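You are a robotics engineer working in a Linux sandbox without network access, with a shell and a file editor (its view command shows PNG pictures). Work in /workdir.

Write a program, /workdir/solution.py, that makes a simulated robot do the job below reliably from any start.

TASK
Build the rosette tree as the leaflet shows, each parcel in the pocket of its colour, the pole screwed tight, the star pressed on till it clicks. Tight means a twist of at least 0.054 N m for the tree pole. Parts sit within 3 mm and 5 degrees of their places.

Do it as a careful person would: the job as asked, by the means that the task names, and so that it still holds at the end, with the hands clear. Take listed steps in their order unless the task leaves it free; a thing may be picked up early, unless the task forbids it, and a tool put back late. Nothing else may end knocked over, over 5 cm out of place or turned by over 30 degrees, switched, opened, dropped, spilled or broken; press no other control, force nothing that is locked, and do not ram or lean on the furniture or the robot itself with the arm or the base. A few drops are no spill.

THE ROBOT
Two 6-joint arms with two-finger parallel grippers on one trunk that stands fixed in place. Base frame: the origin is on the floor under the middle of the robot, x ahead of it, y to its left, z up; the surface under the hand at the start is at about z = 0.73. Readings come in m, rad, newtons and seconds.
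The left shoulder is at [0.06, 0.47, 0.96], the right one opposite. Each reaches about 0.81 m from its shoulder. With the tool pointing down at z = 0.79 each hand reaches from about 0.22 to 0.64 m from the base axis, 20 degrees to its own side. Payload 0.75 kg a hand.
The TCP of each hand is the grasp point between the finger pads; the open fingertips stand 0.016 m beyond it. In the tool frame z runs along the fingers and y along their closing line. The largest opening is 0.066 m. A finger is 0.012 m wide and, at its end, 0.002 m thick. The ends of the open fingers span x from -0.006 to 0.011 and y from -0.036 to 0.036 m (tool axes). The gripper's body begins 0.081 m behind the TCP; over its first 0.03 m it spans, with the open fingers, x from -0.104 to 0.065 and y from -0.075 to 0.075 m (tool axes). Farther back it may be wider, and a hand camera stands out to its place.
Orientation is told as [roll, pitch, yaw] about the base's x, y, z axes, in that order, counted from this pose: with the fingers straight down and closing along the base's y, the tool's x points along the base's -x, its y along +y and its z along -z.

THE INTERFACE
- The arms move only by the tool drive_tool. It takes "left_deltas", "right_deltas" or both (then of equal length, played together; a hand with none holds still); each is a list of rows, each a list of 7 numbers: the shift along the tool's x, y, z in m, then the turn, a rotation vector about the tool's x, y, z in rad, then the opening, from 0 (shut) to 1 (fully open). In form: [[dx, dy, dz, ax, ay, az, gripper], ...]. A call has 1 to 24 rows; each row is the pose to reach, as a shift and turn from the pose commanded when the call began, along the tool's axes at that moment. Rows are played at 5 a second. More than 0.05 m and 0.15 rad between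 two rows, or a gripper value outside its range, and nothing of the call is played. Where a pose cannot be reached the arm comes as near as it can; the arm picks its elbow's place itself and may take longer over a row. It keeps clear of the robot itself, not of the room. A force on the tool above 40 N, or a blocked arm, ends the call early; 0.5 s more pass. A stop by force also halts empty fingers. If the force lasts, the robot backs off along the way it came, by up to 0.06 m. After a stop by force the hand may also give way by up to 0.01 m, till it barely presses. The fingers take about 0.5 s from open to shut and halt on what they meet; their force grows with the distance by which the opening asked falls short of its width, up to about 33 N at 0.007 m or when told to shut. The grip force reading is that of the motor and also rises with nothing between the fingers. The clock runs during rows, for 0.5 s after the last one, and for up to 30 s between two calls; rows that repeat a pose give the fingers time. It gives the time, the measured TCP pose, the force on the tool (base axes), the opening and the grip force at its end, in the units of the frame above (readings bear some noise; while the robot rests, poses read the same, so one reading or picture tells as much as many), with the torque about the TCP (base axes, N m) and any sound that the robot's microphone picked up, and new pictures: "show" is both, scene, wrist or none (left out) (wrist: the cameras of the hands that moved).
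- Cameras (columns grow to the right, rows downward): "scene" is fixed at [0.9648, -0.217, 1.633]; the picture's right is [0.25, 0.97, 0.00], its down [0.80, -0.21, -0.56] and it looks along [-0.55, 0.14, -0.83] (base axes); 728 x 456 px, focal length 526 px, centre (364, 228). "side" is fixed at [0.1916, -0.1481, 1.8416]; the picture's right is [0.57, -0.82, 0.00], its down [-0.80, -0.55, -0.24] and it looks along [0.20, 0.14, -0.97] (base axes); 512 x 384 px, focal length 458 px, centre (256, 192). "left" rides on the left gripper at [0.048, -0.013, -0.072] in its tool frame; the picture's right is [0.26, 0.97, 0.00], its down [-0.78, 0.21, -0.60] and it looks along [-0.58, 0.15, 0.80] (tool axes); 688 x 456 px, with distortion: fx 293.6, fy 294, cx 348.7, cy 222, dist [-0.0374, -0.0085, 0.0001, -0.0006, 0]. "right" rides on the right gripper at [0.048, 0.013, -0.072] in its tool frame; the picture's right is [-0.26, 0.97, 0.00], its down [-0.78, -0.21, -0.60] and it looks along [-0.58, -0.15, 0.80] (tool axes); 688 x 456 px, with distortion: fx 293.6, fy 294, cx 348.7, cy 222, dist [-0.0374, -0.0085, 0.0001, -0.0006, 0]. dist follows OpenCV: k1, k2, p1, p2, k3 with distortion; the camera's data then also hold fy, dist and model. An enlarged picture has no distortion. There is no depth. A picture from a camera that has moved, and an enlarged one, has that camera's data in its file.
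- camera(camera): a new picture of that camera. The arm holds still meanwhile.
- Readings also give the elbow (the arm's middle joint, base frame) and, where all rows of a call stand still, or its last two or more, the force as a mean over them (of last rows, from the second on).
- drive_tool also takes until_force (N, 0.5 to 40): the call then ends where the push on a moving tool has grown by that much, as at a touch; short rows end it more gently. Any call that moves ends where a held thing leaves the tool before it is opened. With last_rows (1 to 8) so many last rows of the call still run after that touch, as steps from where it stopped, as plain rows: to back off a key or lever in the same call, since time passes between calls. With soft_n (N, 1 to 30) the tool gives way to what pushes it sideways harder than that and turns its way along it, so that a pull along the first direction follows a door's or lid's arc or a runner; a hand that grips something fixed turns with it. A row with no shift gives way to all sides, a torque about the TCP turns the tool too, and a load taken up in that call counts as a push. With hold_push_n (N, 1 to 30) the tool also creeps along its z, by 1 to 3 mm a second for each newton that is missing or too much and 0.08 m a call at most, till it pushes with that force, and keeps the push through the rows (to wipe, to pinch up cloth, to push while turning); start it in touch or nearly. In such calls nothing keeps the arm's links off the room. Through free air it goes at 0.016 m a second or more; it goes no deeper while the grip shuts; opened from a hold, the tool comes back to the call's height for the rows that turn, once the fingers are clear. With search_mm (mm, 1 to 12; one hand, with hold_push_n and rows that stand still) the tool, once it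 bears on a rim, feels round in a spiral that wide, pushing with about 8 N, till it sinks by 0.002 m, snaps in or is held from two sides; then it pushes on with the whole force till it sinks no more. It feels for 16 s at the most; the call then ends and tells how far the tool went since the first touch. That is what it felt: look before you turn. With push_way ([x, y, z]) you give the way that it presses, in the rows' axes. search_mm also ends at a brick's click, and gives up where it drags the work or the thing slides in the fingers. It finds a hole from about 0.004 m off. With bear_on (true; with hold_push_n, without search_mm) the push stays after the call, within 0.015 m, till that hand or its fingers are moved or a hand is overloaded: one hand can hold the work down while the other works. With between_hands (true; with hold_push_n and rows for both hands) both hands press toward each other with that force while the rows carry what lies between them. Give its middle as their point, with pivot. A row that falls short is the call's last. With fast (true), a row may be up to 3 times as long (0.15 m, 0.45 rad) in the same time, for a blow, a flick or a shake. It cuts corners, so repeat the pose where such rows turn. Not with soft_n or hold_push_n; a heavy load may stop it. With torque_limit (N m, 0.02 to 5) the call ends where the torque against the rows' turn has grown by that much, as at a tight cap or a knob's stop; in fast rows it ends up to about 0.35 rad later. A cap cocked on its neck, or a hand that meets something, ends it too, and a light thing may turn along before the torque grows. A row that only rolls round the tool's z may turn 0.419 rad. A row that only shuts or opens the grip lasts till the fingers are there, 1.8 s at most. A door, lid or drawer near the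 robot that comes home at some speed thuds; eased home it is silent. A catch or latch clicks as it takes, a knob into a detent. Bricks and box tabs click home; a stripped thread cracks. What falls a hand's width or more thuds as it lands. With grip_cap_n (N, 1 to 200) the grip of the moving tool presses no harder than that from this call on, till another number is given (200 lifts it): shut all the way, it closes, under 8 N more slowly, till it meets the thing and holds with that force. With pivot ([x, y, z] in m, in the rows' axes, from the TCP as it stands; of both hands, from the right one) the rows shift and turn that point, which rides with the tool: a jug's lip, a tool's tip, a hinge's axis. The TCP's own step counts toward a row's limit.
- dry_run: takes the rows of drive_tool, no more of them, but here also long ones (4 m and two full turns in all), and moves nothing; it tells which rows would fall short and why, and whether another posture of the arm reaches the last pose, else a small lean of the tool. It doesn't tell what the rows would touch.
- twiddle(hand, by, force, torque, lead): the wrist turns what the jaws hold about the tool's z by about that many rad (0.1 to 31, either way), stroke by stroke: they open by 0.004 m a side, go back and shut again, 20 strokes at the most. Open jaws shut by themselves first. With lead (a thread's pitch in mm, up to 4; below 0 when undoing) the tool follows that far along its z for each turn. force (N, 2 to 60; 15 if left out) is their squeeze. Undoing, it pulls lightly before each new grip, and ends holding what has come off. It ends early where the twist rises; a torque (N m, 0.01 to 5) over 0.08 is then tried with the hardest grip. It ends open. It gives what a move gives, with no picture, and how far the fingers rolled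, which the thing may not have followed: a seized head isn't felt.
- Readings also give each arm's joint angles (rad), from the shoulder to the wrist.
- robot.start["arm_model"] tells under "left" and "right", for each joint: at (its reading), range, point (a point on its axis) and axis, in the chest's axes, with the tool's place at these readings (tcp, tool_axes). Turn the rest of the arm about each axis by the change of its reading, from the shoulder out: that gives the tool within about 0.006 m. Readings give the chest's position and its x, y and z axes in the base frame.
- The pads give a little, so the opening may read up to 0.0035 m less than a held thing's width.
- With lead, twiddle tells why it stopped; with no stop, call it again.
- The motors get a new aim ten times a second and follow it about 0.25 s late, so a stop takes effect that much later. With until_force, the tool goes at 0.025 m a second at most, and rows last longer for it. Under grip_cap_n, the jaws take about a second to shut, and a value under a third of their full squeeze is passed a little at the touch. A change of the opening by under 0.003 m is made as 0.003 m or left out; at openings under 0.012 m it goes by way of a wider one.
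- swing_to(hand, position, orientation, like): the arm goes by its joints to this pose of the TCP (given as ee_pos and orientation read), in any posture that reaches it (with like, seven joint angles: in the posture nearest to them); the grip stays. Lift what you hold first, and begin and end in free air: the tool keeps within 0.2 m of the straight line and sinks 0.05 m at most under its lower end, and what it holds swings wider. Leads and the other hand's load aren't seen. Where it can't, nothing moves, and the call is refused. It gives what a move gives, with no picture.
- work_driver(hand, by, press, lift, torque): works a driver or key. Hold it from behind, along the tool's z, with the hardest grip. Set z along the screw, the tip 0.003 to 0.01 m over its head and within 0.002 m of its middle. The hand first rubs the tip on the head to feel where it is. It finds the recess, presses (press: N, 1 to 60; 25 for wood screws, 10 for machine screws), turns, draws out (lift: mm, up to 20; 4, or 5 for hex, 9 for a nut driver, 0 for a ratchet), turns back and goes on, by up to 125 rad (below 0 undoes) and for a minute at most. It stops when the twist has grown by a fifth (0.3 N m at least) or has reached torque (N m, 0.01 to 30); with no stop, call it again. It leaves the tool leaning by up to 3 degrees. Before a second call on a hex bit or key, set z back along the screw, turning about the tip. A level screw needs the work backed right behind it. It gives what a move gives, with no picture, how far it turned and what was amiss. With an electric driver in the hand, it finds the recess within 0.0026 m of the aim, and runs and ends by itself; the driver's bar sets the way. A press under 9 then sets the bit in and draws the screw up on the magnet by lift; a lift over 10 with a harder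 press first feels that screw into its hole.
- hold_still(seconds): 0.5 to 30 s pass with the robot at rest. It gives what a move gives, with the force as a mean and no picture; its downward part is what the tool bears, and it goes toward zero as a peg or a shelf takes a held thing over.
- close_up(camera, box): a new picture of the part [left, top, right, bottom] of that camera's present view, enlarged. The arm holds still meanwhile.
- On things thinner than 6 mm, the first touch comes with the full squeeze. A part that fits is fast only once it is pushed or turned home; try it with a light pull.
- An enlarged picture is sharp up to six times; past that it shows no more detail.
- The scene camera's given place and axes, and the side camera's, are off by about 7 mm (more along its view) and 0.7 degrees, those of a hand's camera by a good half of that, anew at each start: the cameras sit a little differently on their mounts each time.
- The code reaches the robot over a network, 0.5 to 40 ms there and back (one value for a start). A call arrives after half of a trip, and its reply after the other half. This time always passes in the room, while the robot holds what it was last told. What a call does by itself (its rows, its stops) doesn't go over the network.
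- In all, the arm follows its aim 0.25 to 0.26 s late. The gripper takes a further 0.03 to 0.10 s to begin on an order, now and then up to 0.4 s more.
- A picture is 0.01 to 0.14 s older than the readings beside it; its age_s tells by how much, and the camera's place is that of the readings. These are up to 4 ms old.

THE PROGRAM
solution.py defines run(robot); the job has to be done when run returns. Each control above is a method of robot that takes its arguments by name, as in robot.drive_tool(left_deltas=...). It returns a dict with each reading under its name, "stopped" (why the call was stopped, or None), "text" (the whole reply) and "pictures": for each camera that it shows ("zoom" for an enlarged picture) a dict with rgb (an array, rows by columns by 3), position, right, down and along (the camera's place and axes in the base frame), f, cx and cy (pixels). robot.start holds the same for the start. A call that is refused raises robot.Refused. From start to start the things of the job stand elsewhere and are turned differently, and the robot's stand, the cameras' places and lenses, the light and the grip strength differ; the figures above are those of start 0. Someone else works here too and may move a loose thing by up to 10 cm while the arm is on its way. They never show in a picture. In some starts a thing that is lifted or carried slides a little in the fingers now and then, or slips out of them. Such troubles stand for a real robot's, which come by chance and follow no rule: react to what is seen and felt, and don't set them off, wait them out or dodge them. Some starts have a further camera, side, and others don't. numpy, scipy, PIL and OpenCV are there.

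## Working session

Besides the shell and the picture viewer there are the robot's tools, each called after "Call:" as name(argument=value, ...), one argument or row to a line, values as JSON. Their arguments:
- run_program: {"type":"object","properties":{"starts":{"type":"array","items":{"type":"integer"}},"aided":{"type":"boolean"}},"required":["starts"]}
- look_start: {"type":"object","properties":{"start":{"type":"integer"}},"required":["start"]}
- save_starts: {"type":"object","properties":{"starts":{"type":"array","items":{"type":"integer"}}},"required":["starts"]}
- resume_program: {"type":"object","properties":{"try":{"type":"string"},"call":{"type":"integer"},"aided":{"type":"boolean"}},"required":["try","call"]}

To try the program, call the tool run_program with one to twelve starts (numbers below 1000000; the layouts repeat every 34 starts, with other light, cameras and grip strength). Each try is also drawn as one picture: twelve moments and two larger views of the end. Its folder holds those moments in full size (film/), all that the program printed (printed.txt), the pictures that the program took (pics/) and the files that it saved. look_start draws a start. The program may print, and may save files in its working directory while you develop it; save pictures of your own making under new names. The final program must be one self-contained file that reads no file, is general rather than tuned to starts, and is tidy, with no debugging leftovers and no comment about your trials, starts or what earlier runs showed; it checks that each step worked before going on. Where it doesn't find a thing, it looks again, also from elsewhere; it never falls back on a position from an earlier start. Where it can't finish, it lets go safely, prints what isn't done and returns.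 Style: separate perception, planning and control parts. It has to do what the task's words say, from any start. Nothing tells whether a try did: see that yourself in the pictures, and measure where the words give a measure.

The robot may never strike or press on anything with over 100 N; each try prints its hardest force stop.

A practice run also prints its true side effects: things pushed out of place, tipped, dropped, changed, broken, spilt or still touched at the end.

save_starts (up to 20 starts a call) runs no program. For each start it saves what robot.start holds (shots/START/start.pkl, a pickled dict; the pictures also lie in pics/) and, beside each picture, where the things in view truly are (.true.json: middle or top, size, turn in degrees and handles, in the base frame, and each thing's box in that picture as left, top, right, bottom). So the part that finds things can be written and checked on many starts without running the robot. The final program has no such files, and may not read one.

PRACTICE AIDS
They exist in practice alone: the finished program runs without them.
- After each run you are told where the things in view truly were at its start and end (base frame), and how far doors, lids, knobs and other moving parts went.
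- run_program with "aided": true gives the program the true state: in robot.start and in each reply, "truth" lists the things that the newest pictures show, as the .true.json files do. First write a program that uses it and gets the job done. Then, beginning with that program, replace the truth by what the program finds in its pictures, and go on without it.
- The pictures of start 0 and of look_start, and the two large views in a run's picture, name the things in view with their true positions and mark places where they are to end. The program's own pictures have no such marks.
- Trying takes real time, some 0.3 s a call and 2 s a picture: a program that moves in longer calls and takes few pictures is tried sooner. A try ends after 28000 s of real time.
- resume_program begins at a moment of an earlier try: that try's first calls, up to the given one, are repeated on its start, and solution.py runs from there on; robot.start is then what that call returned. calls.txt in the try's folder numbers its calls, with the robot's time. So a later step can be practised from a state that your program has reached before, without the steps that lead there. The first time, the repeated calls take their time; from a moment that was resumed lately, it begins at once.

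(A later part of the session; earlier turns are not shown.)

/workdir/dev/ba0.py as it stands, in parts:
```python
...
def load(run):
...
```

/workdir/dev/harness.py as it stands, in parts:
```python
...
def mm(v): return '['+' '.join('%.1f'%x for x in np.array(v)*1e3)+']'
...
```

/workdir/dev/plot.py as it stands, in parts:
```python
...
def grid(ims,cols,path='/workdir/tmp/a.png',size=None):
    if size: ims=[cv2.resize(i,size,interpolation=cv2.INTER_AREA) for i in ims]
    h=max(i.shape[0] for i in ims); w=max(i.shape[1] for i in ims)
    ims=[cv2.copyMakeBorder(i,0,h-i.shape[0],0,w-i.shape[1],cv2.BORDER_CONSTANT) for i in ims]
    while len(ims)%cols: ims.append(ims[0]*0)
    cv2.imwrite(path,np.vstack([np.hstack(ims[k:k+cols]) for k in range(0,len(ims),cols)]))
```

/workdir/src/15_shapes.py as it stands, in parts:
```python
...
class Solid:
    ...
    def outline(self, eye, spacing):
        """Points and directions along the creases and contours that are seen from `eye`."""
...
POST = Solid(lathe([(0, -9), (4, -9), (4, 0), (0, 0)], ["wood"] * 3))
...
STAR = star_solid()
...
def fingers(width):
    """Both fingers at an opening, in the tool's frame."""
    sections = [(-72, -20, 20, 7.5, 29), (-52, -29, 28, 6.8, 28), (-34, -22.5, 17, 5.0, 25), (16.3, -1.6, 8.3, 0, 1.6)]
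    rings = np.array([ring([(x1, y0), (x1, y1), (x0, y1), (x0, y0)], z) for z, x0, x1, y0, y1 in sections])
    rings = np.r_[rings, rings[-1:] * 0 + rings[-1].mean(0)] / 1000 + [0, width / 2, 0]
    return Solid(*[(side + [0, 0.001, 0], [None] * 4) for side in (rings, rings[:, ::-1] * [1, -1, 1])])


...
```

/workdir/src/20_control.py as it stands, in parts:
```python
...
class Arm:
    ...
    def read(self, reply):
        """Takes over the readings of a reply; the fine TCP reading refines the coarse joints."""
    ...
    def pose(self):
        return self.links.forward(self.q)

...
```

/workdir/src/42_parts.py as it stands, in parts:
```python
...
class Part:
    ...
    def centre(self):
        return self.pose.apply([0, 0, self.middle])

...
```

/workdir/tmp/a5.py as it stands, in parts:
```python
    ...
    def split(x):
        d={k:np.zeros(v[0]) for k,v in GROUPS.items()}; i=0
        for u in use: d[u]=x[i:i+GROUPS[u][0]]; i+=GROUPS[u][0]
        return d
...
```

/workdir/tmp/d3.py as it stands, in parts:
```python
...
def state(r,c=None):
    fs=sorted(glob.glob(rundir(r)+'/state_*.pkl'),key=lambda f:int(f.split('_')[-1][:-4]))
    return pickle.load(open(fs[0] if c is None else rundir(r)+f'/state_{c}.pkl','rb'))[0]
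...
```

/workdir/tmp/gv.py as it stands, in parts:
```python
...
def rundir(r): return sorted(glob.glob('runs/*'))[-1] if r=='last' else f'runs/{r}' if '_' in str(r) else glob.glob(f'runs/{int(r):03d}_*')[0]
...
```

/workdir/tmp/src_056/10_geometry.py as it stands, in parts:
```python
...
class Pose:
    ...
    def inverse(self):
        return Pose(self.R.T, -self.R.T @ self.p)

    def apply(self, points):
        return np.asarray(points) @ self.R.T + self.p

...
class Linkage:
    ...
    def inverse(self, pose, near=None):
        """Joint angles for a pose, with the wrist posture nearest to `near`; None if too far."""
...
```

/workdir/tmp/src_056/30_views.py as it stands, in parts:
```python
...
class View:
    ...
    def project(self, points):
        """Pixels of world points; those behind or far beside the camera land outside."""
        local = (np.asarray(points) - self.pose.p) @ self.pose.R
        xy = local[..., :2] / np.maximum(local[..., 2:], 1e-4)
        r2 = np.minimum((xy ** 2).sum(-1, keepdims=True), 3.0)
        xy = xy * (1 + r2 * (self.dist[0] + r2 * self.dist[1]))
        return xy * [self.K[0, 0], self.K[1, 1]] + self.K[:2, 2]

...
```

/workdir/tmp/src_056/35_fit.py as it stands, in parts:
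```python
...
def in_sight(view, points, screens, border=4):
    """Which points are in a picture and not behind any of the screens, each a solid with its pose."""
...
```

Call:
run_program(
  starts=[20,21,22,23,24,25,26,27,28,29],
)

```text
start 20: the program ran to its end; ended at 614 s after 282 calls; force stops 0; side effects: none; picture: runs/063_start20/film.png
truly, at the start (base frame, m): red toy parcel middle [0.398, -0.212, 0.751], turned -53.0 degrees; blue toy parcel middle [0.336, 0.028, 0.751], turned -133.0 degrees; red toy parcel middle [0.618, -0.019, 0.751], turned 65.0 degrees; blue toy parcel middle [0.308, -0.107, 0.751], turned -172.0 degrees; tree trunk middle [0.585, 0.097, 0.764], turned -33.0 degrees; giant green rosette middle [0.574, 0.286, 0.751], turned -87.0 degrees; red spacer bead middle [0.381, 0.289, 0.744], turned -164.0 degrees; huge cream rosette middle [0.587, -0.28, 0.751], turned -90.0 degrees; red spacer bead middle [0.299, 0.293, 0.744], turned 93.0 degrees; large green rosette middle [0.492, -0.167, 0.75], turned -90.0 degrees; red spacer bead middle [0.332, 0.241, 0.744], turned 149.0 degrees; medium cream rosette middle [0.442, 0.178, 0.75], turned 83.0 degrees; red spacer bead middle [0.304, 0.105, 0.744], turned -99.0 degrees; small green rosette middle [0.454, -0.345, 0.75], turned -134.0 degrees; red spacer bead middle [0.402, 0.015, 0.744], turned 72.0 degrees; little cream rosette middle [0.45, 0.325, 0.749], turned 157.0 degrees
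truly, at the end (base frame, m): red toy parcel middle [0.557, -0.046, 0.765], turned -180.0 degrees; blue toy parcel middle [0.557, 0.026, 0.765], turned 0.0 degrees; red toy parcel middle [0.618, -0.019, 0.751], turned 65.0 degrees; blue toy parcel middle [0.485, -0.046, 0.765], turned 90.0 degrees; tree trunk middle [0.585, 0.097, 0.764], turned -33.0 degrees; giant green rosette middle [0.574, 0.286, 0.751], turned -87.0 degrees; red spacer bead middle [0.381, 0.289, 0.744], turned -164.0 degrees; huge cream rosette middle [0.587, -0.28, 0.751], turned -90.0 degrees; red spacer bead middle [0.299, 0.293, 0.744], turned 93.0 degrees; large green rosette middle [0.492, -0.167, 0.75], turned -90.0 degrees; red spacer bead middle [0.332, 0.241, 0.744], turned 149.0 degrees; medium cream rosette middle [0.442, 0.178, 0.75], turned 83.0 degrees; red spacer bead middle [0.304, 0.105, 0.744], turned -99.0 degrees; small green rosette middle [0.454, -0.345, 0.75], turned -134.0 degrees; red spacer bead middle [0.402, 0.015, 0.744], turned 72.0 degrees; little cream rosette middle [0.45, 0.325, 0.749], turned 157.0 degrees
Setback: no free route for the right arm.
Setback: no free route for the right arm.
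Setback: no free route for the right arm.
Setback: no free route for the right arm.
Setback: no free route for the right arm.
Setback: no free route for the right arm.
Setback: no free route for the right arm.
Setback: no free route for the right arm.
Setback: no free route for the right arm.
Setback: no free route for the right arm.
Setback: no free route for the right arm.
Setback: no free route for the right arm.
Setback: no free route for the right arm.
Setback: no free route for the right arm.
Setback: no free route for the right arm.
Setback: no free route for the right arm.
Setback: no free route for the right arm.
Not done (no free route for the right arm); not in place: red parcel, wood pole, brown trunk, giant green rosette, red bead, huge cream rosette, red bead, large green rosette, red bead, medium cream rosette, red bead, small green rosette, red bead, little cream rosette, red bead, tiny green rosette, gold star
calls 281 real 1006s

start 21: the program ran to its end; ended at 1972 s after 1547 calls; force stops 0; side effects: none; picture: runs/063_start21/film.png
truly, at the start (base frame, m): red toy parcel middle [0.323, -0.202, 0.751], turned -5.0 degrees; blue toy parcel middle [0.384, -0.006, 0.751], turned -176.0 degrees; red toy parcel middle [0.301, 0.075, 0.751], turned -123.0 degrees; blue toy parcel middle [0.308, -0.127, 0.751], turned 31.0 degrees; tree trunk middle [0.603, 0.123, 0.764], turned -105.0 degrees; giant green rosette middle [0.644, 0.32, 0.751], turned -120.0 degrees; red spacer bead middle [0.334, 0.286, 0.744], turned -77.0 degrees; huge cream rosette middle [0.506, -0.386, 0.748], turned 127.0 degrees; red spacer bead middle [0.364, 0.187, 0.744], turned -170.0 degrees; large green rosette middle [0.558, -0.204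, 0.75], turned 7.0 degrees; red spacer bead middle [0.364, 0.138, 0.744], turned -20.0 degrees; medium cream rosette middle [0.452, 0.174, 0.75], turned -78.0 degrees; red spacer bead middle [0.431, 0.002, 0.744], turned 21.0 degrees; small green rosette middle [0.364, -0.368, 0.747], turned -71.0 degrees; red spacer bead middle [0.342, 0.009, 0.744], turned -116.0 degrees; little cream rosette middle [0.404, 0.296, 0.749], turned 110.0 degrees
truly, at the end (base frame, m): red toy parcel middle [0.557, -0.045, 0.765], turned 0.0 degrees; blue toy parcel middle [0.557, 0.027, 0.765], turned -180.0 degrees; red toy parcel middle [0.486, 0.026, 0.765], turned -90.0 degrees; blue toy parcel middle [0.486, -0.045, 0.765], turned -90.0 degrees; tree trunk middle [0.522, -0.009, 0.786], turned -98.0 degrees; giant green rosette middle [0.521, -0.01, 0.814], turned -146.0 degrees; red spacer bead middle [0.522, -0.01, 0.88], turned -82.0 degrees; huge cream rosette middle [0.522, -0.01, 0.839], turned -171.0 degrees; large green rosette middle [0.522, -0.01, 0.864], turned 80.0 degrees; red spacer bead middle [0.522, -0.01, 0.855], turned -51.0 degrees; medium cream rosette middle [0.522, -0.009, 0.889], turned -131.0 degrees; red spacer bead middle [0.522, -0.009, 0.955], turned 69.0 degrees; small green rosette middle [0.522, -0.01, 0.914], turned -22.0 degrees; red spacer bead middle [0.522, -0.009, 0.93], turned -99.0 degrees; little cream rosette middle [0.522, -0.009, 0.94], turned 85.0 degrees; red spacer bead middle [0.522, -0.009, 0.905], turned -37.0 degrees
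Setback: the red parcel does not go into its pocket.
The tree is built.
calls 1531 real 3056s

start 22: the program ran to its end; ended at 1864 s after 1452 calls; force stops 0; side effects: none; picture: runs/063_start22/film.png
truly, at the start (base frame, m): red toy parcel middle [0.4, -0.222, 0.751], turned 102.0 degrees; blue toy parcel middle [0.311, 0.091, 0.751], turned 22.0 degrees; red toy parcel middle [0.36, -0.006, 0.751], turned -116.0 degrees; blue toy parcel middle [0.309, -0.136, 0.751], turned -165.0 degrees; tree trunk middle [0.573, 0.142, 0.764], turned -26.0 degrees; giant green rosette middle [0.649, 0.31, 0.751], turned 1.0 degrees; red spacer bead middle [0.523, 0.259, 0.744], turned -165.0 degrees; huge cream rosette middle [0.578, -0.324, 0.751], turned -27.0 degrees; red spacer bead middle [0.401, 0.185, 0.744], turned 128.0 degrees; large green rosette middle [0.492, -0.167, 0.75], turned -90.0 degrees; red spacer bead middle [0.505, 0.34, 0.741], turned 28.0 degrees; medium cream rosette middle [0.492, 0.14, 0.75], turned -90.0 degrees; red spacer bead middle [0.329, 0.04, 0.744], turned 122.0 degrees; small green rosette middle [0.417, -0.376, 0.746], turned 92.0 degrees; red spacer bead middle [0.415, 0.105, 0.744], turned 34.0 degrees; little cream rosette middle [0.397, 0.285, 0.749], turned 20.0 degrees
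truly, at the end (base frame, m): red toy parcel middle [0.487, 0.026, 0.765], turned 89.0 degrees; blue toy parcel middle [0.557, 0.025, 0.765], turned 179.0 degrees; red toy parcel middle [0.556, -0.046, 0.765], turned -91.0 degrees; blue toy parcel middle [0.486, -0.046, 0.765], turned -91.0 degrees; tree trunk middle [0.521, -0.01, 0.786], turned -140.0 degrees; giant green rosette middle [0.521, -0.01, 0.814], turned -8.0 degrees; red spacer bead middle [0.521, -0.01, 0.93], turned -158.0 degrees; huge cream rosette middle [0.521, -0.01, 0.839], turned 4.0 degrees; red spacer bead middle [0.521, -0.01, 0.831], turned 80.0 degrees; large green rosette middle [0.522, -0.01, 0.864], turned -87.0 degrees; red spacer bead middle [0.522, -0.01, 0.905], turned -77.0 degrees; medium cream rosette middle [0.522, -0.01, 0.889], turned -98.0 degrees; red spacer bead middle [0.522, -0.01, 0.855], turned 128.0 degrees; small green rosette middle [0.522, -0.01, 0.914], turned 116.0 degrees; red spacer bead middle [0.522, -0.01, 0.88], turned 27.0 degrees; little cream rosette middle [0.521, -0.01, 0.94], turned 14.0 degrees
The tree is built.
calls 1442 real 2900s

start 23: the program ran to its end; ended at 3194 s after 2969 calls; force stops 0; side effects: none; picture: runs/063_start23/film.png
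truly, at the start (base frame, m): red toy parcel middle [0.306, -0.022, 0.751], turned 149.0 degrees; blue toy parcel middle [0.313, 0.094, 0.751], turned 2.0 degrees; red toy parcel middle [0.347, 0.022, 0.751], turned -85.0 degrees; blue toy parcel middle [0.371, -0.064, 0.751], turned 39.0 degrees; tree trunk middle [0.607, 0.149, 0.764], turned 121.0 degrees; giant green rosette middle [0.591, 0.332, 0.751], turned 178.0 degrees; red spacer bead middle [0.369, 0.167, 0.744], turned 57.0 degrees; huge cream rosette middle [0.649, -0.335, 0.751], turned 96.0 degrees; red spacer bead middle [0.428, 0.128, 0.744], turned -110.0 degrees; large green rosette middle [0.511, -0.158, 0.75], turned -128.0 degrees; red spacer bead middle [0.304, 0.173, 0.744], turned 18.0 degrees; medium cream rosette middle [0.338, 0.351, 0.748], turned 92.0 degrees; red spacer bead middle [0.41, 0.069, 0.744], turned 1.0 degrees; small green rosette middle [0.526, -0.328, 0.75], turned -101.0 degrees; red spacer bead middle [0.511, 0.112, 0.744], turned 38.0 degrees; little cream rosette middle [0.464, 0.284, 0.749], turned 1.0 degrees
truly, at the end (base frame, m): red toy parcel middle [0.486, 0.026, 0.765], turned 90.0 degrees; blue toy parcel middle [0.557, 0.026, 0.765], turned 90.0 degrees; red toy parcel middle [0.557, -0.046, 0.765], turned -180.0 degrees; blue toy parcel middle [0.486, -0.046, 0.765], turned 0.0 degrees; tree trunk middle [0.521, -0.009, 0.786], turned 127.0 degrees; giant green rosette middle [0.521, -0.009, 0.814], turned 157.0 degrees; red spacer bead middle [0.522, -0.01, 0.855], turned 38.0 degrees; huge cream rosette middle [0.521, -0.01, 0.839], turned 64.0 degrees; red spacer bead middle [0.522, -0.01, 0.88], turned -131.0 degrees; large green rosette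 middle [0.521, -0.01, 0.864], turned -119.0 degrees; red spacer bead middle [0.521, -0.01, 0.831], turned 20.0 degrees; medium cream rosette middle [0.521, -0.01, 0.889], turned 65.0 degrees; red spacer bead middle [0.521, -0.01, 0.905], turned 37.0 degrees; small green rosette middle [0.521, -0.01, 0.914], turned -22.0 degrees; red spacer bead middle [0.521, -0.01, 0.93], turned 112.0 degrees; little cream rosette middle [0.521, -0.01, 0.94], turned -7.0 degrees
Setback: not all parts have been found.
Setback: there is no way to bring the gold star.
Setback: there is no way to bring the gold star.
Setback: there is no way to bring the gold star.
Setback: there is no way to bring the gold star.
Setback: there is no way to bring the gold star.
Setback: there is no way to bring the gold star.
Setback: there is no way to bring the gold star.
Setback: there is no way to bring the gold star.
Setback: there is no way to bring the gold star.
Setback: there is no way to bring the gold star.
Setback: there is no way to bring the gold star.
Setback: there is no way to bring the gold star.
Setback: there is no way to bring the gold star.
Setback: there is no way to bring the gold star.
Setback: there is no way to bring the gold star.
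Setback: there is no way to bring the gold star.
Setback: there is no way to bring the gold star.
Not done (there is no way to bring the gold star); not in place: gold star
calls 2956 real 3830s

start 24: the program ran to its end; ended at 2039 s after 1608 calls; force stops 0; side effects: none; picture: runs/063_start24/film.png
truly, at the start (base frame, m): red toy parcel middle [0.3, -0.047, 0.751], turned -75.0 degrees; blue toy parcel middle [0.429, 0.052, 0.751], turned -101.0 degrees; red toy parcel middle [0.299, 0.05, 0.751], turned -174.0 degrees; blue toy parcel middle [0.298, -0.169, 0.751], turned -87.0 degrees; tree trunk middle [0.564, 0.159, 0.764], turned -3.0 degrees; giant green rosette middle [0.581, 0.328, 0.751], turned -67.0 degrees; red spacer bead middle [0.389, 0.329, 0.744], turned -44.0 degrees; huge cream rosette middle [0.674, -0.326, 0.751], turned 162.0 degrees; red spacer bead middle [0.31, 0.136, 0.744], turned 108.0 degrees; large green rosette middle [0.499, -0.148, 0.75], turned 4.0 degrees; red spacer bead middle [0.336, 0.243, 0.744], turned -38.0 degrees; medium cream rosette middle [0.453, 0.159, 0.75], turned 170.0 degrees; red spacer bead middle [0.304, -0.002, 0.744], turned -172.0 degrees; small green rosette middle [0.536, -0.304, 0.75], turned 2.0 degrees; red spacer bead middle [0.377, -0.008, 0.744], turned -17.0 degrees; little cream rosette middle [0.447, 0.28, 0.749], turned -90.0 degrees
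truly, at the end (base frame, m): red toy parcel middle [0.487, 0.027, 0.765], turned 179.0 degrees; blue toy parcel middle [0.558, 0.025, 0.765], turned -91.0 degrees; red toy parcel middle [0.557, -0.046, 0.765], turned 89.0 degrees; blue toy parcel middle [0.486, -0.045, 0.765], turned -91.0 degrees; tree trunk middle [0.522, -0.01, 0.786], turned -7.0 degrees; giant green rosette middle [0.523, -0.01, 0.814], turned -143.0 degrees; huge cream rosette middle [0.521, -0.01, 0.839], turned 125.0 degrees; red spacer bead middle [0.522, -0.01, 0.855], turned 104.0 degrees; large green rosette middle [0.522, -0.01, 0.864], turned 52.0 degrees; red spacer bead middle [0.522, -0.01, 0.88], turned -36.0 degrees; medium cream rosette middle [0.522, -0.01, 0.889], turned 168.0 degrees; red spacer bead middle [0.522, -0.01, 0.905], turned -141.0 degrees; small green rosette middle [0.522, -0.01, 0.914], turned -28.0 degrees; red spacer bead middle [0.522, -0.009, 0.955], turned -23.0 degrees; little cream rosette middle [0.522, -0.01, 0.94], turned -95.0 degrees; red spacer bead middle [0.522, -0.01, 0.93], turned -171.0 degrees
#579 ['heard: thud']
Setback: the giant green rosette is not in the hand.
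Setback: the giant green rosette has shifted.
The tree is built.
calls 1589 real 2954s

start 25: the program ran to its end; ended at 1895 s after 1489 calls; force stops 5, the hardest at 48 N; side effects: none; picture: runs/063_start25/film.png
truly, at the start (base frame, m): red toy parcel middle [0.412, -0.025, 0.751], turned -159.0 degrees; blue toy parcel middle [0.471, -0.007, 0.751], turned 164.0 degrees; red toy parcel middle [0.383, 0.041, 0.751], turned 94.0 degrees; blue toy parcel middle [0.368, -0.089, 0.751], turned -122.0 degrees; tree trunk middle [0.639, 0.382, 0.755], turned -37.0 degrees; giant green rosette middle [0.632, 0.252, 0.751], turned -90.0 degrees; red spacer bead middle [0.456, 0.141, 0.744], turned -147.0 degrees; huge cream rosette middle [0.721, -0.318, 0.751], turned -180.0 degrees; red spacer bead middle [0.352, 0.219, 0.744], turned 104.0 degrees; large green rosette middle [0.542, -0.167, 0.75], turned -90.0 degrees; red spacer bead middle [0.491, 0.376, 0.735], turned -87.0 degrees; medium cream rosette middle [0.542, 0.14, 0.75], turned -90.0 degrees; red spacer bead middle [0.358, -0.005, 0.744], turned 11.0 degrees; small green rosette middle [0.469, -0.345, 0.75], turned -60.0 degrees; red spacer bead middle [0.459, 0.053, 0.744], turned 47.0 degrees; little cream rosette middle [0.479, 0.305, 0.749], turned -132.0 degrees
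truly, at the end (base frame, m): red toy parcel middle [0.608, -0.045, 0.765], turned -180.0 degrees; blue toy parcel middle [0.537, -0.045, 0.765], turned 90.0 degrees; red toy parcel middle [0.537, 0.026, 0.765], turned -180.0 degrees; blue toy parcel middle [0.607, 0.026, 0.765], turned -90.0 degrees; tree trunk middle [0.573, -0.01, 0.786], turned -37.0 degrees; giant green rosette middle [0.573, -0.01, 0.814], turned -103.0 degrees; red spacer bead middle [0.572, -0.01, 0.955], turned -127.0 degrees; huge cream rosette middle [0.572, -0.01, 0.839], turned -170.0 degrees; red spacer bead middle [0.572, -0.01, 0.905], turned 126.0 degrees; large green rosette middle [0.572, -0.01, 0.864], turned -98.0 degrees; red spacer bead middle [0.573, -0.01, 0.93], turned -86.0 degrees; medium cream rosette middle [0.572, -0.01, 0.889], turned -87.0 degrees; red spacer bead middle [0.572, -0.009, 0.855], turned -5.0 degrees; small green rosette middle [0.572, -0.01, 0.914], turned -45.0 degrees; red spacer bead middle [0.572, -0.01, 0.88], turned 84.0 degrees; little cream rosette middle [0.572, -0.01, 0.94], turned -160.0 degrees
Setback: the right arm did not get there: stopped in row 2 (right hand): the force on the tool passed its limit at 42 N (the readings are from after the stop); the commanded pose is now the measured one.
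Setback: the right arm did not get there: stopped in row 2 (right hand): the force on the tool passed its limit at 42 N (the readings are from after the stop); the commanded pose is now the measured one.
Setback: the right arm did not get there: stopped in row 2 (right hand): the force on the tool passed its limit at 40 N (the readings are from after the stop); the commanded pose is now the measured one.
Setback: the right arm did not get there: stopped in row 2 (right hand): the force on the tool passed its limit at 40 N (the readings are from after the stop); the commanded pose is now the measured one.
Setback: the right arm did not get there: stopped in row 2 (right hand): the force on the tool passed its limit at 48 N (the readings are from after the stop); the commanded pose is now the measured one.
Not done (the right arm did not get there: stopped in row 2 (right hand): the force on the tool passed its limit at 48 N (the readings are from after the stop); the commanded pose is now the measured one); not in place: gold star
calls 1476 real 3027s

start 26: the program ran to its end; ended at 3259 s after 3017 calls; force stops 0; side effects: none; picture: runs/063_start26/film.png
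truly, at the start (base frame, m): red toy parcel middle [0.361, -0.116, 0.751], turned 3.0 degrees; blue toy parcel middle [0.295, 0.144, 0.751], turned 70.0 degrees; red toy parcel middle [0.342, 0.153, 0.751], turned 16.0 degrees; blue toy parcel middle [0.276, -0.1, 0.751], turned -159.0 degrees; tree trunk middle [0.569, 0.113, 0.764], turned -118.0 degrees; giant green rosette middle [0.577, 0.363, 0.751], turned 103.0 degrees; red spacer bead middle [0.39, 0.325, 0.744], turned 110.0 degrees; huge cream rosette middle [0.571, -0.303, 0.751], turned -71.0 degrees; red spacer bead middle [0.315, 0.247, 0.744], turned 50.0 degrees; large green rosette middle [0.465, -0.123, 0.75], turned 113.0 degrees; red spacer bead middle [0.248, 0.309, 0.744], turned -49.0 degrees; medium cream rosette middle [0.442, 0.19, 0.75], turned -90.0 degrees; red spacer bead middle [0.253, 0.082, 0.744], turned -158.0 degrees; small green rosette middle [0.443, -0.263, 0.75], turned -178.0 degrees; red spacer bead middle [0.364, 0.085, 0.744], turned 139.0 degrees; little cream rosette middle [0.279, 0.388, 0.749], turned 152.0 degrees
truly, at the end (base frame, m): red toy parcel middle [0.507, 0.004, 0.765], turned 0.0 degrees; blue toy parcel middle [0.507, 0.075, 0.765], turned 90.0 degrees; red toy parcel middle [0.436, 0.075, 0.765], turned -90.0 degrees; blue toy parcel middle [0.435, 0.004, 0.765], turned -180.0 degrees; tree trunk middle [0.471, 0.041, 0.786], turned -126.0 degrees; giant green rosette middle [0.472, 0.04, 0.814], turned 9.0 degrees; red spacer bead middle [0.472, 0.04, 0.88], turned 38.0 degrees; huge cream rosette middle [0.471, 0.041, 0.839], turned -39.0 degrees; red spacer bead middle [0.471, 0.04, 0.93], turned 126.0 degrees; large green rosette middle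 [0.472, 0.04, 0.864], turned -174.0 degrees; red spacer bead middle [0.471, 0.04, 0.955], turned 7.0 degrees; medium cream rosette middle [0.472, 0.04, 0.889], turned -141.0 degrees; red spacer bead middle [0.472, 0.04, 0.905], turned 129.0 degrees; small green rosette middle [0.471, 0.04, 0.914], turned -173.0 degrees; red spacer bead middle [0.471, 0.04, 0.831], turned 125.0 degrees; little cream rosette middle [0.472, 0.04, 0.94], turned -169.0 degrees
Setback: the pole's stud does not go into the base.
Setback: the large green rosette does not lie as it was seen.
Setback: there is no way to bring the gold star.
Setback: there is no way to bring the gold star.
Setback: there is no way to bring the gold star.
Setback: there is no way to bring the gold star.
Setback: there is no way to bring the gold star.
Setback: there is no way to bring the gold star.
Setback: there is no way to bring the gold star.
Setback: there is no way to bring the gold star.
Setback: there is no way to bring the gold star.
Setback: there is no way to bring the gold star.
Setback: there is no way to bring the gold star.
Setback: there is no way to bring the gold star.
Setback: there is no way to bring the gold star.
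Setback: there is no way to bring the gold star.
Setback: there is no way to bring the gold star.
Setback: there is no way to bring the gold star.
Setback: there is no way to bring the gold star.
Not done (there is no way to bring the gold star); not in place: gold star
calls 2997 real 3908s

start 27: the program ran to its end; ended at 1927 s after 1479 calls; force stops 0; side effects: none; picture: runs/063_start27/film.png
truly, at the start (base frame, m): red toy parcel middle [0.333, -0.177, 0.751], turned -92.0 degrees; blue toy parcel middle [0.299, 0.046, 0.751], turned -94.0 degrees; red toy parcel middle [0.369, 0.053, 0.751], turned -31.0 degrees; blue toy parcel middle [0.358, -0.033, 0.751], turned -93.0 degrees; tree trunk middle [0.565, 0.118, 0.764], turned -20.0 degrees; giant green rosette middle [0.592, 0.345, 0.75], turned 144.0 degrees; red spacer bead middle [0.482, 0.215, 0.744], turned -162.0 degrees; huge cream rosette middle [0.64, -0.31, 0.751], turned -3.0 degrees; red spacer bead middle [0.359, 0.169, 0.744], turned 96.0 degrees; large green rosette middle [0.488, -0.225, 0.75], turned 12.0 degrees; red spacer bead middle [0.418, 0.347, 0.735], turned 80.0 degrees; medium cream rosette middle [0.492, 0.14, 0.75], turned -90.0 degrees; red spacer bead middle [0.412, 0.045, 0.744], turned -90.0 degrees; small green rosette middle [0.384, -0.36, 0.749], turned 138.0 degrees; red spacer bead middle [0.412, -0.01, 0.744], turned -90.0 degrees; little cream rosette middle [0.354, 0.247, 0.749], turned 109.0 degrees
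truly, at the end (base frame, m): red toy parcel middle [0.557, -0.046, 0.765], turned -91.0 degrees; blue toy parcel middle [0.558, 0.025, 0.765], turned 0.0 degrees; red toy parcel middle [0.487, 0.025, 0.765], turned -90.0 degrees; blue toy parcel middle [0.486, -0.047, 0.765], turned 0.0 degrees; tree trunk middle [0.522, -0.01, 0.786], turned -8.0 degrees; giant green rosette middle [0.522, -0.01, 0.814], turned 98.0 degrees; red spacer bead middle [0.522, -0.01, 0.831], turned -174.0 degrees; huge cream rosette middle [0.522, -0.01, 0.839], turned 25.0 degrees; red spacer bead middle [0.522, -0.01, 0.955], turned 127.0 degrees; large green rosette middle [0.522, -0.011, 0.864], turned 49.0 degrees; medium cream rosette middle [0.521, -0.01, 0.889], turned -103.0 degrees; red spacer bead middle [0.522, -0.011, 0.905], turned -33.0 degrees; small green rosette middle [0.522, -0.01, 0.914], turned 167.0 degrees; little cream rosette middle [0.521, -0.011, 0.94], turned 128.0 degrees; red spacer bead middle [0.522, -0.011, 0.88], turned 8.0 degrees; tiny green rosette middle [0.522, -0.011, 0.965], turned -71.0 degrees
The tree is built.
calls 1465 real 2779s

start 28: the program ran to its end; ended at 1995 s after 1571 calls; force stops 0; side effects: none; picture: runs/063_start28/film.png
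truly, at the start (base frame, m): red toy parcel middle [0.411, -0.14, 0.751], turned 64.0 degrees; blue toy parcel middle [0.316, 0.09, 0.751], turned -82.0 degrees; red toy parcel middle [0.301, -0.013, 0.751], turned -44.0 degrees; blue toy parcel middle [0.305, -0.187, 0.751], turned 133.0 degrees; tree trunk middle [0.567, 0.102, 0.764], turned 113.0 degrees; giant green rosette middle [0.587, 0.321, 0.751], turned 167.0 degrees; red spacer bead middle [0.327, 0.183, 0.744], turned -1.0 degrees; huge cream rosette middle [0.601, -0.378, 0.748], turned -139.0 degrees; red spacer bead middle [0.447, 0.286, 0.744], turned -153.0 degrees; large green rosette middle [0.51, -0.162, 0.75], turned -79.0 degrees; red spacer bead middle [0.301, 0.246, 0.744], turned 90.0 degrees; medium cream rosette middle [0.492, 0.14, 0.75], turned -90.0 degrees; red spacer bead middle [0.305, 0.034, 0.744], turned -4.0 degrees; small green rosette middle [0.39, -0.242, 0.75], turned -5.0 degrees; red spacer bead middle [0.384, 0.044, 0.744], turned -113.0 degrees; little cream rosette middle [0.314, 0.324, 0.748], turned -12.0 degrees
truly, at the end (base frame, m): red toy parcel middle [0.487, 0.026, 0.765], turned 179.0 degrees; blue toy parcel middle [0.558, 0.025, 0.765], turned -1.0 degrees; red toy parcel middle [0.557, -0.045, 0.765], turned 179.0 degrees; blue toy parcel middle [0.486, -0.045, 0.765], turned -1.0 degrees; tree trunk middle [0.523, -0.01, 0.786], turned 127.0 degrees; giant green rosette middle [0.523, -0.01, 0.814], turned 84.0 degrees; huge cream rosette middle [0.522, -0.01, 0.839], turned -159.0 degrees; red spacer bead middle [0.522, -0.009, 0.93], turned -165.0 degrees; large green rosette middle [0.522, -0.01, 0.864], turned -53.0 degrees; medium cream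 rosette middle [0.522, -0.01, 0.889], turned -95.0 degrees; small green rosette middle [0.522, -0.01, 0.914], turned -5.0 degrees; red spacer bead middle [0.523, -0.01, 0.905], turned -112.0 degrees; little cream rosette middle [0.523, -0.01, 0.94], turned -26.0 degrees; red spacer bead middle [0.523, -0.01, 0.88], turned -178.0 degrees; tiny green rosette middle [0.522, -0.01, 0.965], turned 62.0 degrees; tree pole middle [0.522, -0.01, 0.872], turned -43.0 degrees
Setback: the gold star is not in the hand.
The tree is built.
calls 1550 real 2830s

start 29: the program ran to its end; ended at 2124 s after 1704 calls; force stops 0; side effects: none; picture: runs/063_start29/film.png
truly, at the start (base frame, m): red toy parcel middle [0.377, -0.113, 0.751], turned -108.0 degrees; blue toy parcel middle [0.425, 0.053, 0.751], turned 141.0 degrees; red toy parcel middle [0.444, 0.103, 0.751], turned 83.0 degrees; blue toy parcel middle [0.446, -0.201, 0.751], turned 82.0 degrees; tree trunk middle [0.636, 0.156, 0.764], turned -1.0 degrees; giant green rosette middle [0.66, 0.342, 0.751], turned 84.0 degrees; red spacer bead middle [0.551, 0.348, 0.735], turned -55.0 degrees; huge cream rosette middle [0.72, -0.316, 0.751], turned -8.0 degrees; red spacer bead middle [0.415, 0.288, 0.744], turned 81.0 degrees; large green rosette middle [0.542, -0.167, 0.75], turned -90.0 degrees; red spacer bead middle [0.367, 0.193, 0.744], turned 176.0 degrees; medium cream rosette middle [0.542, 0.14, 0.75], turned -90.0 degrees; red spacer bead middle [0.369, 0.019, 0.744], turned -61.0 degrees; small green rosette middle [0.437, -0.359, 0.749], turned -9.0 degrees; red spacer bead middle [0.435, 0.009, 0.744], turned -96.0 degrees; little cream rosette middle [0.482, 0.253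, 0.749], turned 23.0 degrees
truly, at the end (base frame, m): red toy parcel middle [0.607, -0.046, 0.765], turned -91.0 degrees; blue toy parcel middle [0.608, 0.025, 0.765], turned 179.0 degrees; red toy parcel middle [0.537, 0.027, 0.765], turned 89.0 degrees; blue toy parcel middle [0.536, -0.045, 0.765], turned 89.0 degrees; tree trunk middle [0.572, -0.009, 0.786], turned 55.0 degrees; giant green rosette middle [0.572, -0.009, 0.814], turned 94.0 degrees; red spacer bead middle [0.572, -0.01, 0.955], turned -23.0 degrees; huge cream rosette middle [0.572, -0.009, 0.839], turned -9.0 degrees; red spacer bead middle [0.572, -0.01, 0.93], turned 84.0 degrees; large green rosette middle [0.572, -0.01, 0.864], turned -125.0 degrees; red spacer bead middle [0.572, -0.01, 0.905], turned -173.0 degrees; medium cream rosette middle [0.572, -0.01, 0.889], turned -127.0 degrees; red spacer bead middle [0.572, -0.009, 0.831], turned -95.0 degrees; small green rosette middle [0.572, -0.01, 0.914], turned 9.0 degrees; red spacer bead middle [0.572, -0.01, 0.88], turned -56.0 degrees; little cream rosette middle [0.572, -0.01, 0.94], turned 9.0 degrees
Setback: the pole's stud does not go into the base.
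Setback: the red bead does not go onto the pole.
Setback: the red bead has tipped in the hand.
Setback: the little cream rosette does not lie as it was seen.
Setback: the little cream rosette has shifted.
The tree is built.
calls 1687 real 3276s
```

```bash
cd /workdir && for s in 20 23 25 26; do echo "== $s"; grep -v -E "nudge|tinted" runs/063_start$s/log.txt | grep -n -E "TROUBLE|SURVEY|gold|spot" | head -14 | cut -c1-200; done; sed -n 60,130p src/50_plan.py
```

```text
== 20
1:#94 139s SURVEY missing: []
32:#222 390s ERRAND red parcel right lean 0.8 cost 46.6 at [621.9 -16.3 750.3] spot [379.5 86.5 762.9]
34:#226 414s TROUBLE no free route for the right arm
36:#226 438s ERRAND red parcel right lean 0.8 cost 46.0 at [621.6 -15.9 751.2] spot [379.5 86.5 762.9]
38:#230 462s TROUBLE no free route for the right arm
40:#230 488s ERRAND red parcel right lean 0.8 cost 47.8 at [621.4 -15.8 751.0] spot [379.5 86.5 762.9]
42:#234 509s TROUBLE no free route for the right arm
44:#234 532s ERRAND red parcel right lean 0.8 cost 47.4 at [621.3 -15.9 751.1] spot [379.5 86.5 762.9]
46:#238 564s TROUBLE no free route for the right arm
48:#238 588s ERRAND red parcel right lean 0.8 cost 49.8 at [621.3 -15.6 750.9] spot [379.5 86.5 762.9]
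50:#242 606s TROUBLE no free route for the right arm
52:#242 622s ERRAND red parcel right lean 0.8 cost 50.2 at [621.3 -15.6 751.0] spot [379.5 86.5 762.9]
54:#246 644s TROUBLE no free route for the right arm
56:#246 657s ERRAND red parcel right lean 0.8 cost 49.6 at [621.4 -15.7 751.1] spot [379.5 86.5 762.9]
== 23
1:#94 132s SURVEY missing: ['gold star']
2:#94 132s TROUBLE not all parts have been found
4:#190 203s SURVEY missing: []
362:#1481 2623s TROUBLE there is no way to bring the gold star
364:#1583 2695s SURVEY missing: []
365:#1583 2696s TROUBLE there is no way to bring the gold star
367:#1665 2757s SURVEY missing: []
368:#1665 2759s TROUBLE there is no way to bring the gold star
370:#1746 2822s SURVEY missing: []
371:#1746 2824s TROUBLE there is no way to bring the gold star
373:#1844 2896s SURVEY missing: []
374:#1844 2898s TROUBLE there is no way to bring the gold star
376:#1942 2977s SURVEY missing: []
377:#1942 2979s TROUBLE there is no way to bring the gold star
== 25
1:#94 134s SURVEY missing: []
354:#1395 2594s ERRAND gold star right lean 1.57 cost 14.7 at [443.9 -170.4 751.6] 
355:#1401 2601s    g202 check_lying gold_star n1 sup 0.72 d [1.4 -2.6 -0.9] [-0.4 -1.0 -0.0]
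356:#1406 2615s    g203 check_lying gold_star n2 sup 0.78 d [0.1 -0.1 0.1] [0.4 0.4 -0.0]
357:#1414 2679s TROUBLE the right arm did not get there: stopped in row 2 (right hand): the force on the tool passed its limit at 42 N (the readings are from after the stop); the commanded pose is now
359:#1415 2683s ERRAND gold star right lean 1.57 cost 19.8 at [445.4 -173.0 750.8] 
360:#1419 2691s    g204 check_lying gold_star n1 sup 0.69 d [0.3 -0.0 -0.0] [-0.3 -0.2 -0.2]
361:#1424 2710s    g205 check_lying gold_star n2 sup 0.74 d [-0.0 -0.1 0.1] [0.5 0.3 0.0]
362:#1429 2755s TROUBLE the right arm did not get there: stopped in row 2 (right hand): the force on the tool passed its limit at 42 N (the readings are from after the stop); the commanded pose is now
364:#1430 2760s ERRAND gold star right lean 1.4 cost 23.2 at [445.7 -173.1 750.8] 
365:#1434 2765s    g206 check_lying gold_star n1 sup 0.77 d [-0.3 -0.2 -0.6] [0.1 0.1 0.2]
366:#1439 2788s    g207 check_lying gold_star n2 sup 0.67 d [0.3 0.3 0.8] [0.6 0.5 -0.8]
367:#1443 2872s TROUBLE the right arm did not get there: stopped in row 2 (right hand): the force on the tool passed its limit at 40 N (the readings are from after the stop); the commanded pose is now
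369:#1444 2878s ERRAND gold star right lean 1.57 cost 22.7 at [445.6 -173.0 751.0] spot [392.5 -250.6 754.2]
== 26
1:#94 134s SURVEY missing: []
58:#317 510s TROUBLE the pole's stud does not go into the base
210:#854 1587s TROUBLE the large green rosette does not lie as it was seen
212:#952 1647s SURVEY missing: []
377:#1526 2733s TROUBLE there is no way to bring the gold star
379:#1628 2806s SURVEY missing: []
380:#1628 2808s TROUBLE there is no way to bring the gold star
382:#1710 2871s SURVEY missing: []
383:#1710 2872s TROUBLE there is no way to bring the gold star
385:#1789 2928s SURVEY missing: []
386:#1789 2930s TROUBLE there is no way to bring the gold star
388:#1887 3008s SURVEY missing: []
389:#1887 3010s TROUBLE there is no way to bring the gold star
391:#1985 3089s SURVEY missing: []
            yield run


def posture_cost(links, run):
    """Grows as the arm nears its full stretch, the shoulder its stop or the wrist its straight pose."""
    stretch = np.linalg.norm(np.array([links.chain(q)[1] for q in run]) - links.shoulder, axis=1).max()
    bend = np.abs(run[:, 4]).min() * (np.ptp(np.sign(run[:, 4])) == 0)
    if stretch > 0.598 or bend < 0.12:
        return np.inf
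    stoop = run[:, 1].max() - links.limits[1, 1]
    strains = np.array([(stretch - 0.56) / 0.022, (0.5 - bend) / 0.2, stoop / 0.04 + 2])
    return (np.maximum(strains, 0) ** 2).sum() + 0.05 * (run[0, 3] ** 2 + run[0, 5] ** 2)


def detours(links, q):
    """Postures round about one: with the tool drawn back or put forth, aside and up, and with the arm folded."""
    tool, axes = links.forward(q), np.array([-level(q[0]), level(q[0] + np.pi / 2), UP])
    shifts = itertools.product((-0.06, 0, 0.06, 0.16), (-0.05, 0, 0.05), (0, 0.04, 0.1, 0.2))
    postures = [links.inverse(tool.shifted(np.array(shift) @ axes), q) for shift in shifts]
    postures.append(np.r_[q[0], -0.55, 1.7, q[3:]])
    return [q for q in postures if q is not None and links.within_limits(q)]


def route(figure, room, start, goal, brink=-np.inf, margin=0.02):
    """Joint waypoints from one posture to another that keep clear of the room, by a smaller margin if need be.

    Where it can be done, the tool stays beyond x = `brink`, or makes for there.
    """
    links, lever = figure.arm.links, np.array([0.6, 0.6, 0.45, 0.2, 0.3, 0.13])
    ends = [(q, room.clearance(figure.at(q)), links.forward(q).p[0]) for q in (start, goal)]

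    def length(a, b):
        return np.linalg.norm((b - a) * lever, axis=-1)

    def spare(q):
        need = min(margin, *(min(clear, 0.7 * clear) - 0.001 + 0.12 * length(q, end) for end, clear, _ in ends))
        nearest = min(brink, *(ahead - 0.01 + 0.15 * length(q, end) for end, _, ahead in ends))
        return min(room.clearance(figure.at(q)) - need, links.forward(q).p[0] - nearest)

    def free(a, b):
        gone, whole = 0.0, length(a, b)
        while gone < whole:
            left = spare(a + (b - a) * gone / whole)
            if left < 0:
                return False
            gone += max(0.006, 0.6 * left)
        return True

    if free(start, goal):
        return [goal]
    stops = np.array([start, goal] + [q for q in detours(links, start) + detours(links, goal) if spare(q) > 0])
    costs, tried = length(stops[:, None], stops) + 0.05, set()
    while True:
        total, before = dijkstra(costs, indices=1, return_predecessors=True)
        if np.isinf(total[0]):
            if margin < 0.005:
                raise Trouble(f"no free route for the {figure.arm.side} arm")
            return route(figure, room, start, goal, margin=margin if np.isfinite(brink) else margin / 2.2)
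        way = [0]
        while way[-1] != 1:
            way.append(before[way[-1]])
        for i, j in set(zip(way, way[1:])) - tried:
            tried.add((i, j))
            if not free(stops[i], stops[j]):
                costs[i, j] = costs[j, i] = np.inf
        if np.isfinite(costs[way[:-1], way[1:]]).all():
            return stops[way[1:]]
```

View /workdir/runs/063_start23/film.png

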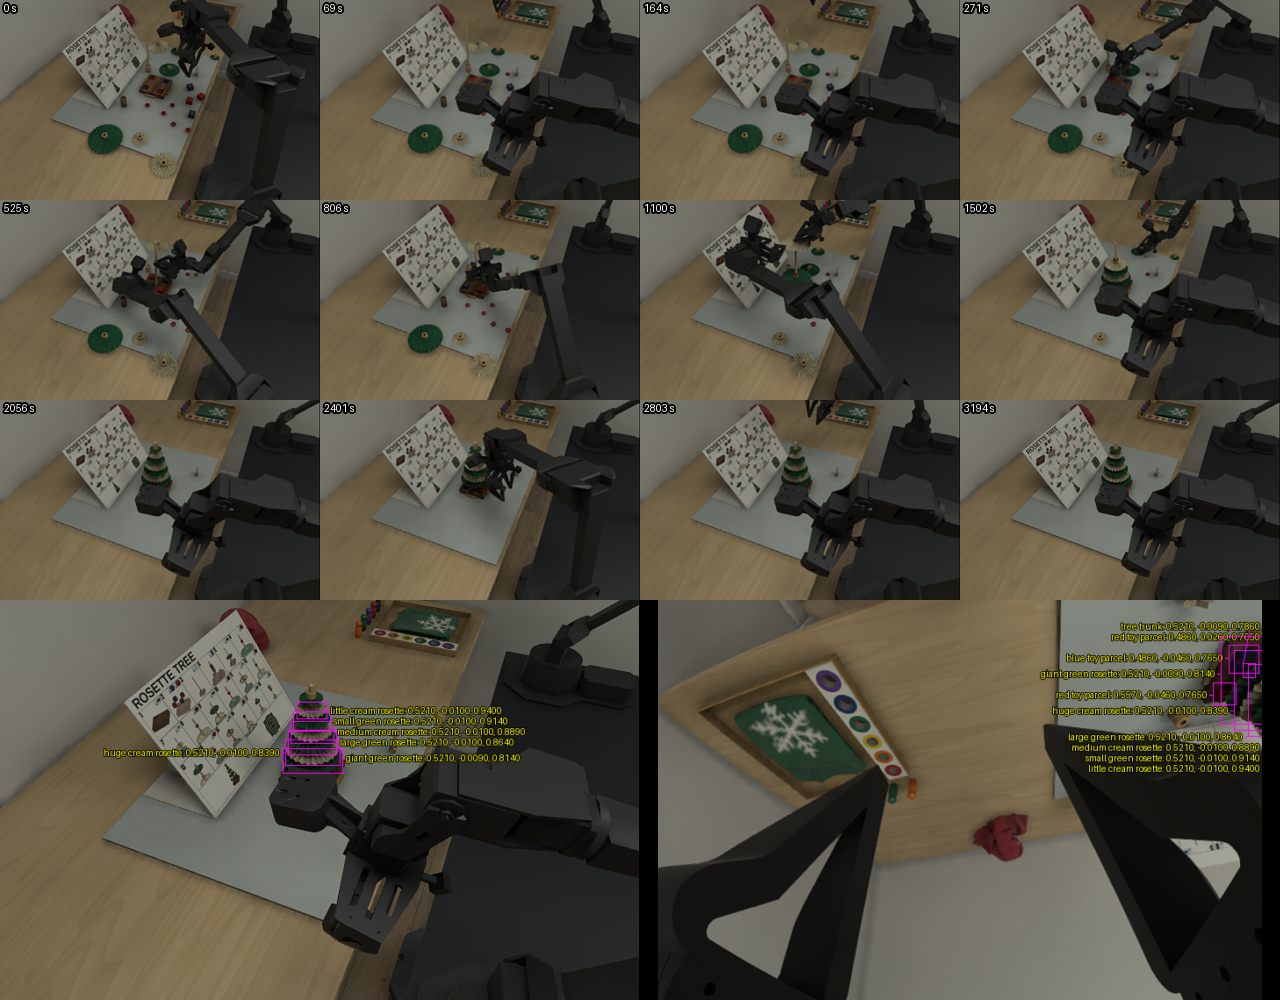

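```bash
cd /workdir && cat tmp/gv.py | head -50; cat > tmp/st.py <<'E'
exec(open('tmp/d3.py').read())
ims=[]
for r in sys.argv[1:]:
    cs=sorted(int(f.split('_')[-1][:-4]) for f in glob.glob(rundir(r)+'/state_*.pkl')); b=state(r,cs[-1]); s=b.scene; st=s.parts[-1]
    print(r,cs[-1],'star',mm(st.centre),'axis',st.pose.R[:,2].round(2),'x',st.pose.R[:,0].round(2),'posts',[mm(p.p) for p in s.posts],'cup',mm(s.cup.p),'base',mm(s.base.p),'mat',s.mat.round(3).tolist())
    c=sorted(int(f.split('_')[-1][:-4]) for f in glob.glob(rundir(r)+'/survey_*.pkl'))[-1]
    V=pickle.load(open(rundir(r)+f'/survey_{c}.pkl','rb'))
    V=[v for v in V if in_sight(v,st.centre[None],[(fingers(v.width),v.tool)],30)[0]]
    V.sort(key=lambda v:np.linalg.norm(v.pose.p-st.centre))
    for v in V[:4]:
        px=v.project(st.centre); R=0.06*v.K[0,0]/np.linalg.norm(v.pose.p-st.centre); k=160/R
        M=np.array([[k,0,160-k*px[0]],[0,k,160-k*px[1]]]); im=cv2.warpAffine(np.ascontiguousarray(v.rgb[...,::-1]),M,(320,320),flags=cv2.INTER_CUBIC)
        im=np.clip(im*1.5,0,255).astype(np.uint8)
        for sol,po,col in [(STAR,st.pose,(0,0,255))]+[(POST,p,(255,0,0)) for p in s.posts]:
            P,_=sol.outline(po.inverse().apply(v.pose.p),0.003)
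            for u in v.project(po.apply(P)): cv2.circle(im,tuple(int(x) for x in M@np.r_[u,1]),1,col,-1)
        ims.append(im)
grid(ims,4)
E
python3 tmp/st.py 063_start23 063_start25 063_start26
```

```text
exec(open('tmp/pre.py').read()); exec(open('dev/harness.py').read())
def rundir(r): return sorted(glob.glob('runs/*'))[-1] if r=='last' else f'runs/{r}' if '_' in str(r) else glob.glob(f'runs/{int(r):03d}_*')[0]
def gauges(r):
    out={}
    with open(rundir(r)+'/gauges.pkl','rb') as f:
        while True:
            try: g=pickle.load(f); out[g['k']]=g
            except EOFError: return out
def thumb(fit,k,label,size=300,crop=True):
    im=draw(fit,k,crop,size); im=(255*(im/255.)**0.7).astype(np.uint8); cv2.putText(im,label,(3,12),0,0.4,(0,255,255)); return im
if sys.argv[0].endswith('gv.py'):
    # usage: gv.py run cols size ks...
    G=gauges(sys.argv[1]); ims=[]
    ks=[k for a in sys.argv[4:] for k in (range(int(a.split('-')[0]),int(a.split('-')[-1])+1) if a[0].isdigit() else [k for k in G if a in G[k]['name']]) if k in G]
    for k in ks:
        f=G[k]['fit']
        for j in range(len(f.views)): ims.append(thumb(f,j,G[k]['name'].replace('check_','')+' %.2f'%f.support,int(sys.argv[3]),not os.environ.get('FULL')))
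    grid(ims,int(sys.argv[2]))
063_start23 1405 star [368.8 -170.2 748.6] axis [-0.01  0.    1.  ] x [ 1.   -0.    0.01] posts [] cup [603.8 -109.6 772.0] base [517.3 -10.3 762.4] mat [[0.292, -0.354], [0.846, 0.336]]
063_start25 1457 star [444.9 -169.8 751.2] axis [-0.39 -0.91 -0.14] x [ 0.15  0.08 -0.98] posts ['[424.7 -168.2 751.0]'] cup [660.8 -107.8 774.1] base [572.2 -9.2 764.3] mat [[0.347, -0.352], [0.86, 0.338]]
063_start26 1484 star [553.9 -110.7 751.2] axis [ 0.89 -0.42 -0.15] x [-0.1   0.15 -0.98] posts ['[322.3 -122.0 750.0]'] cup [558.1 -62.7 772.5] base [471.4 37.2 763.1] mat [[0.246, -0.307], [0.802, 0.383]]
```

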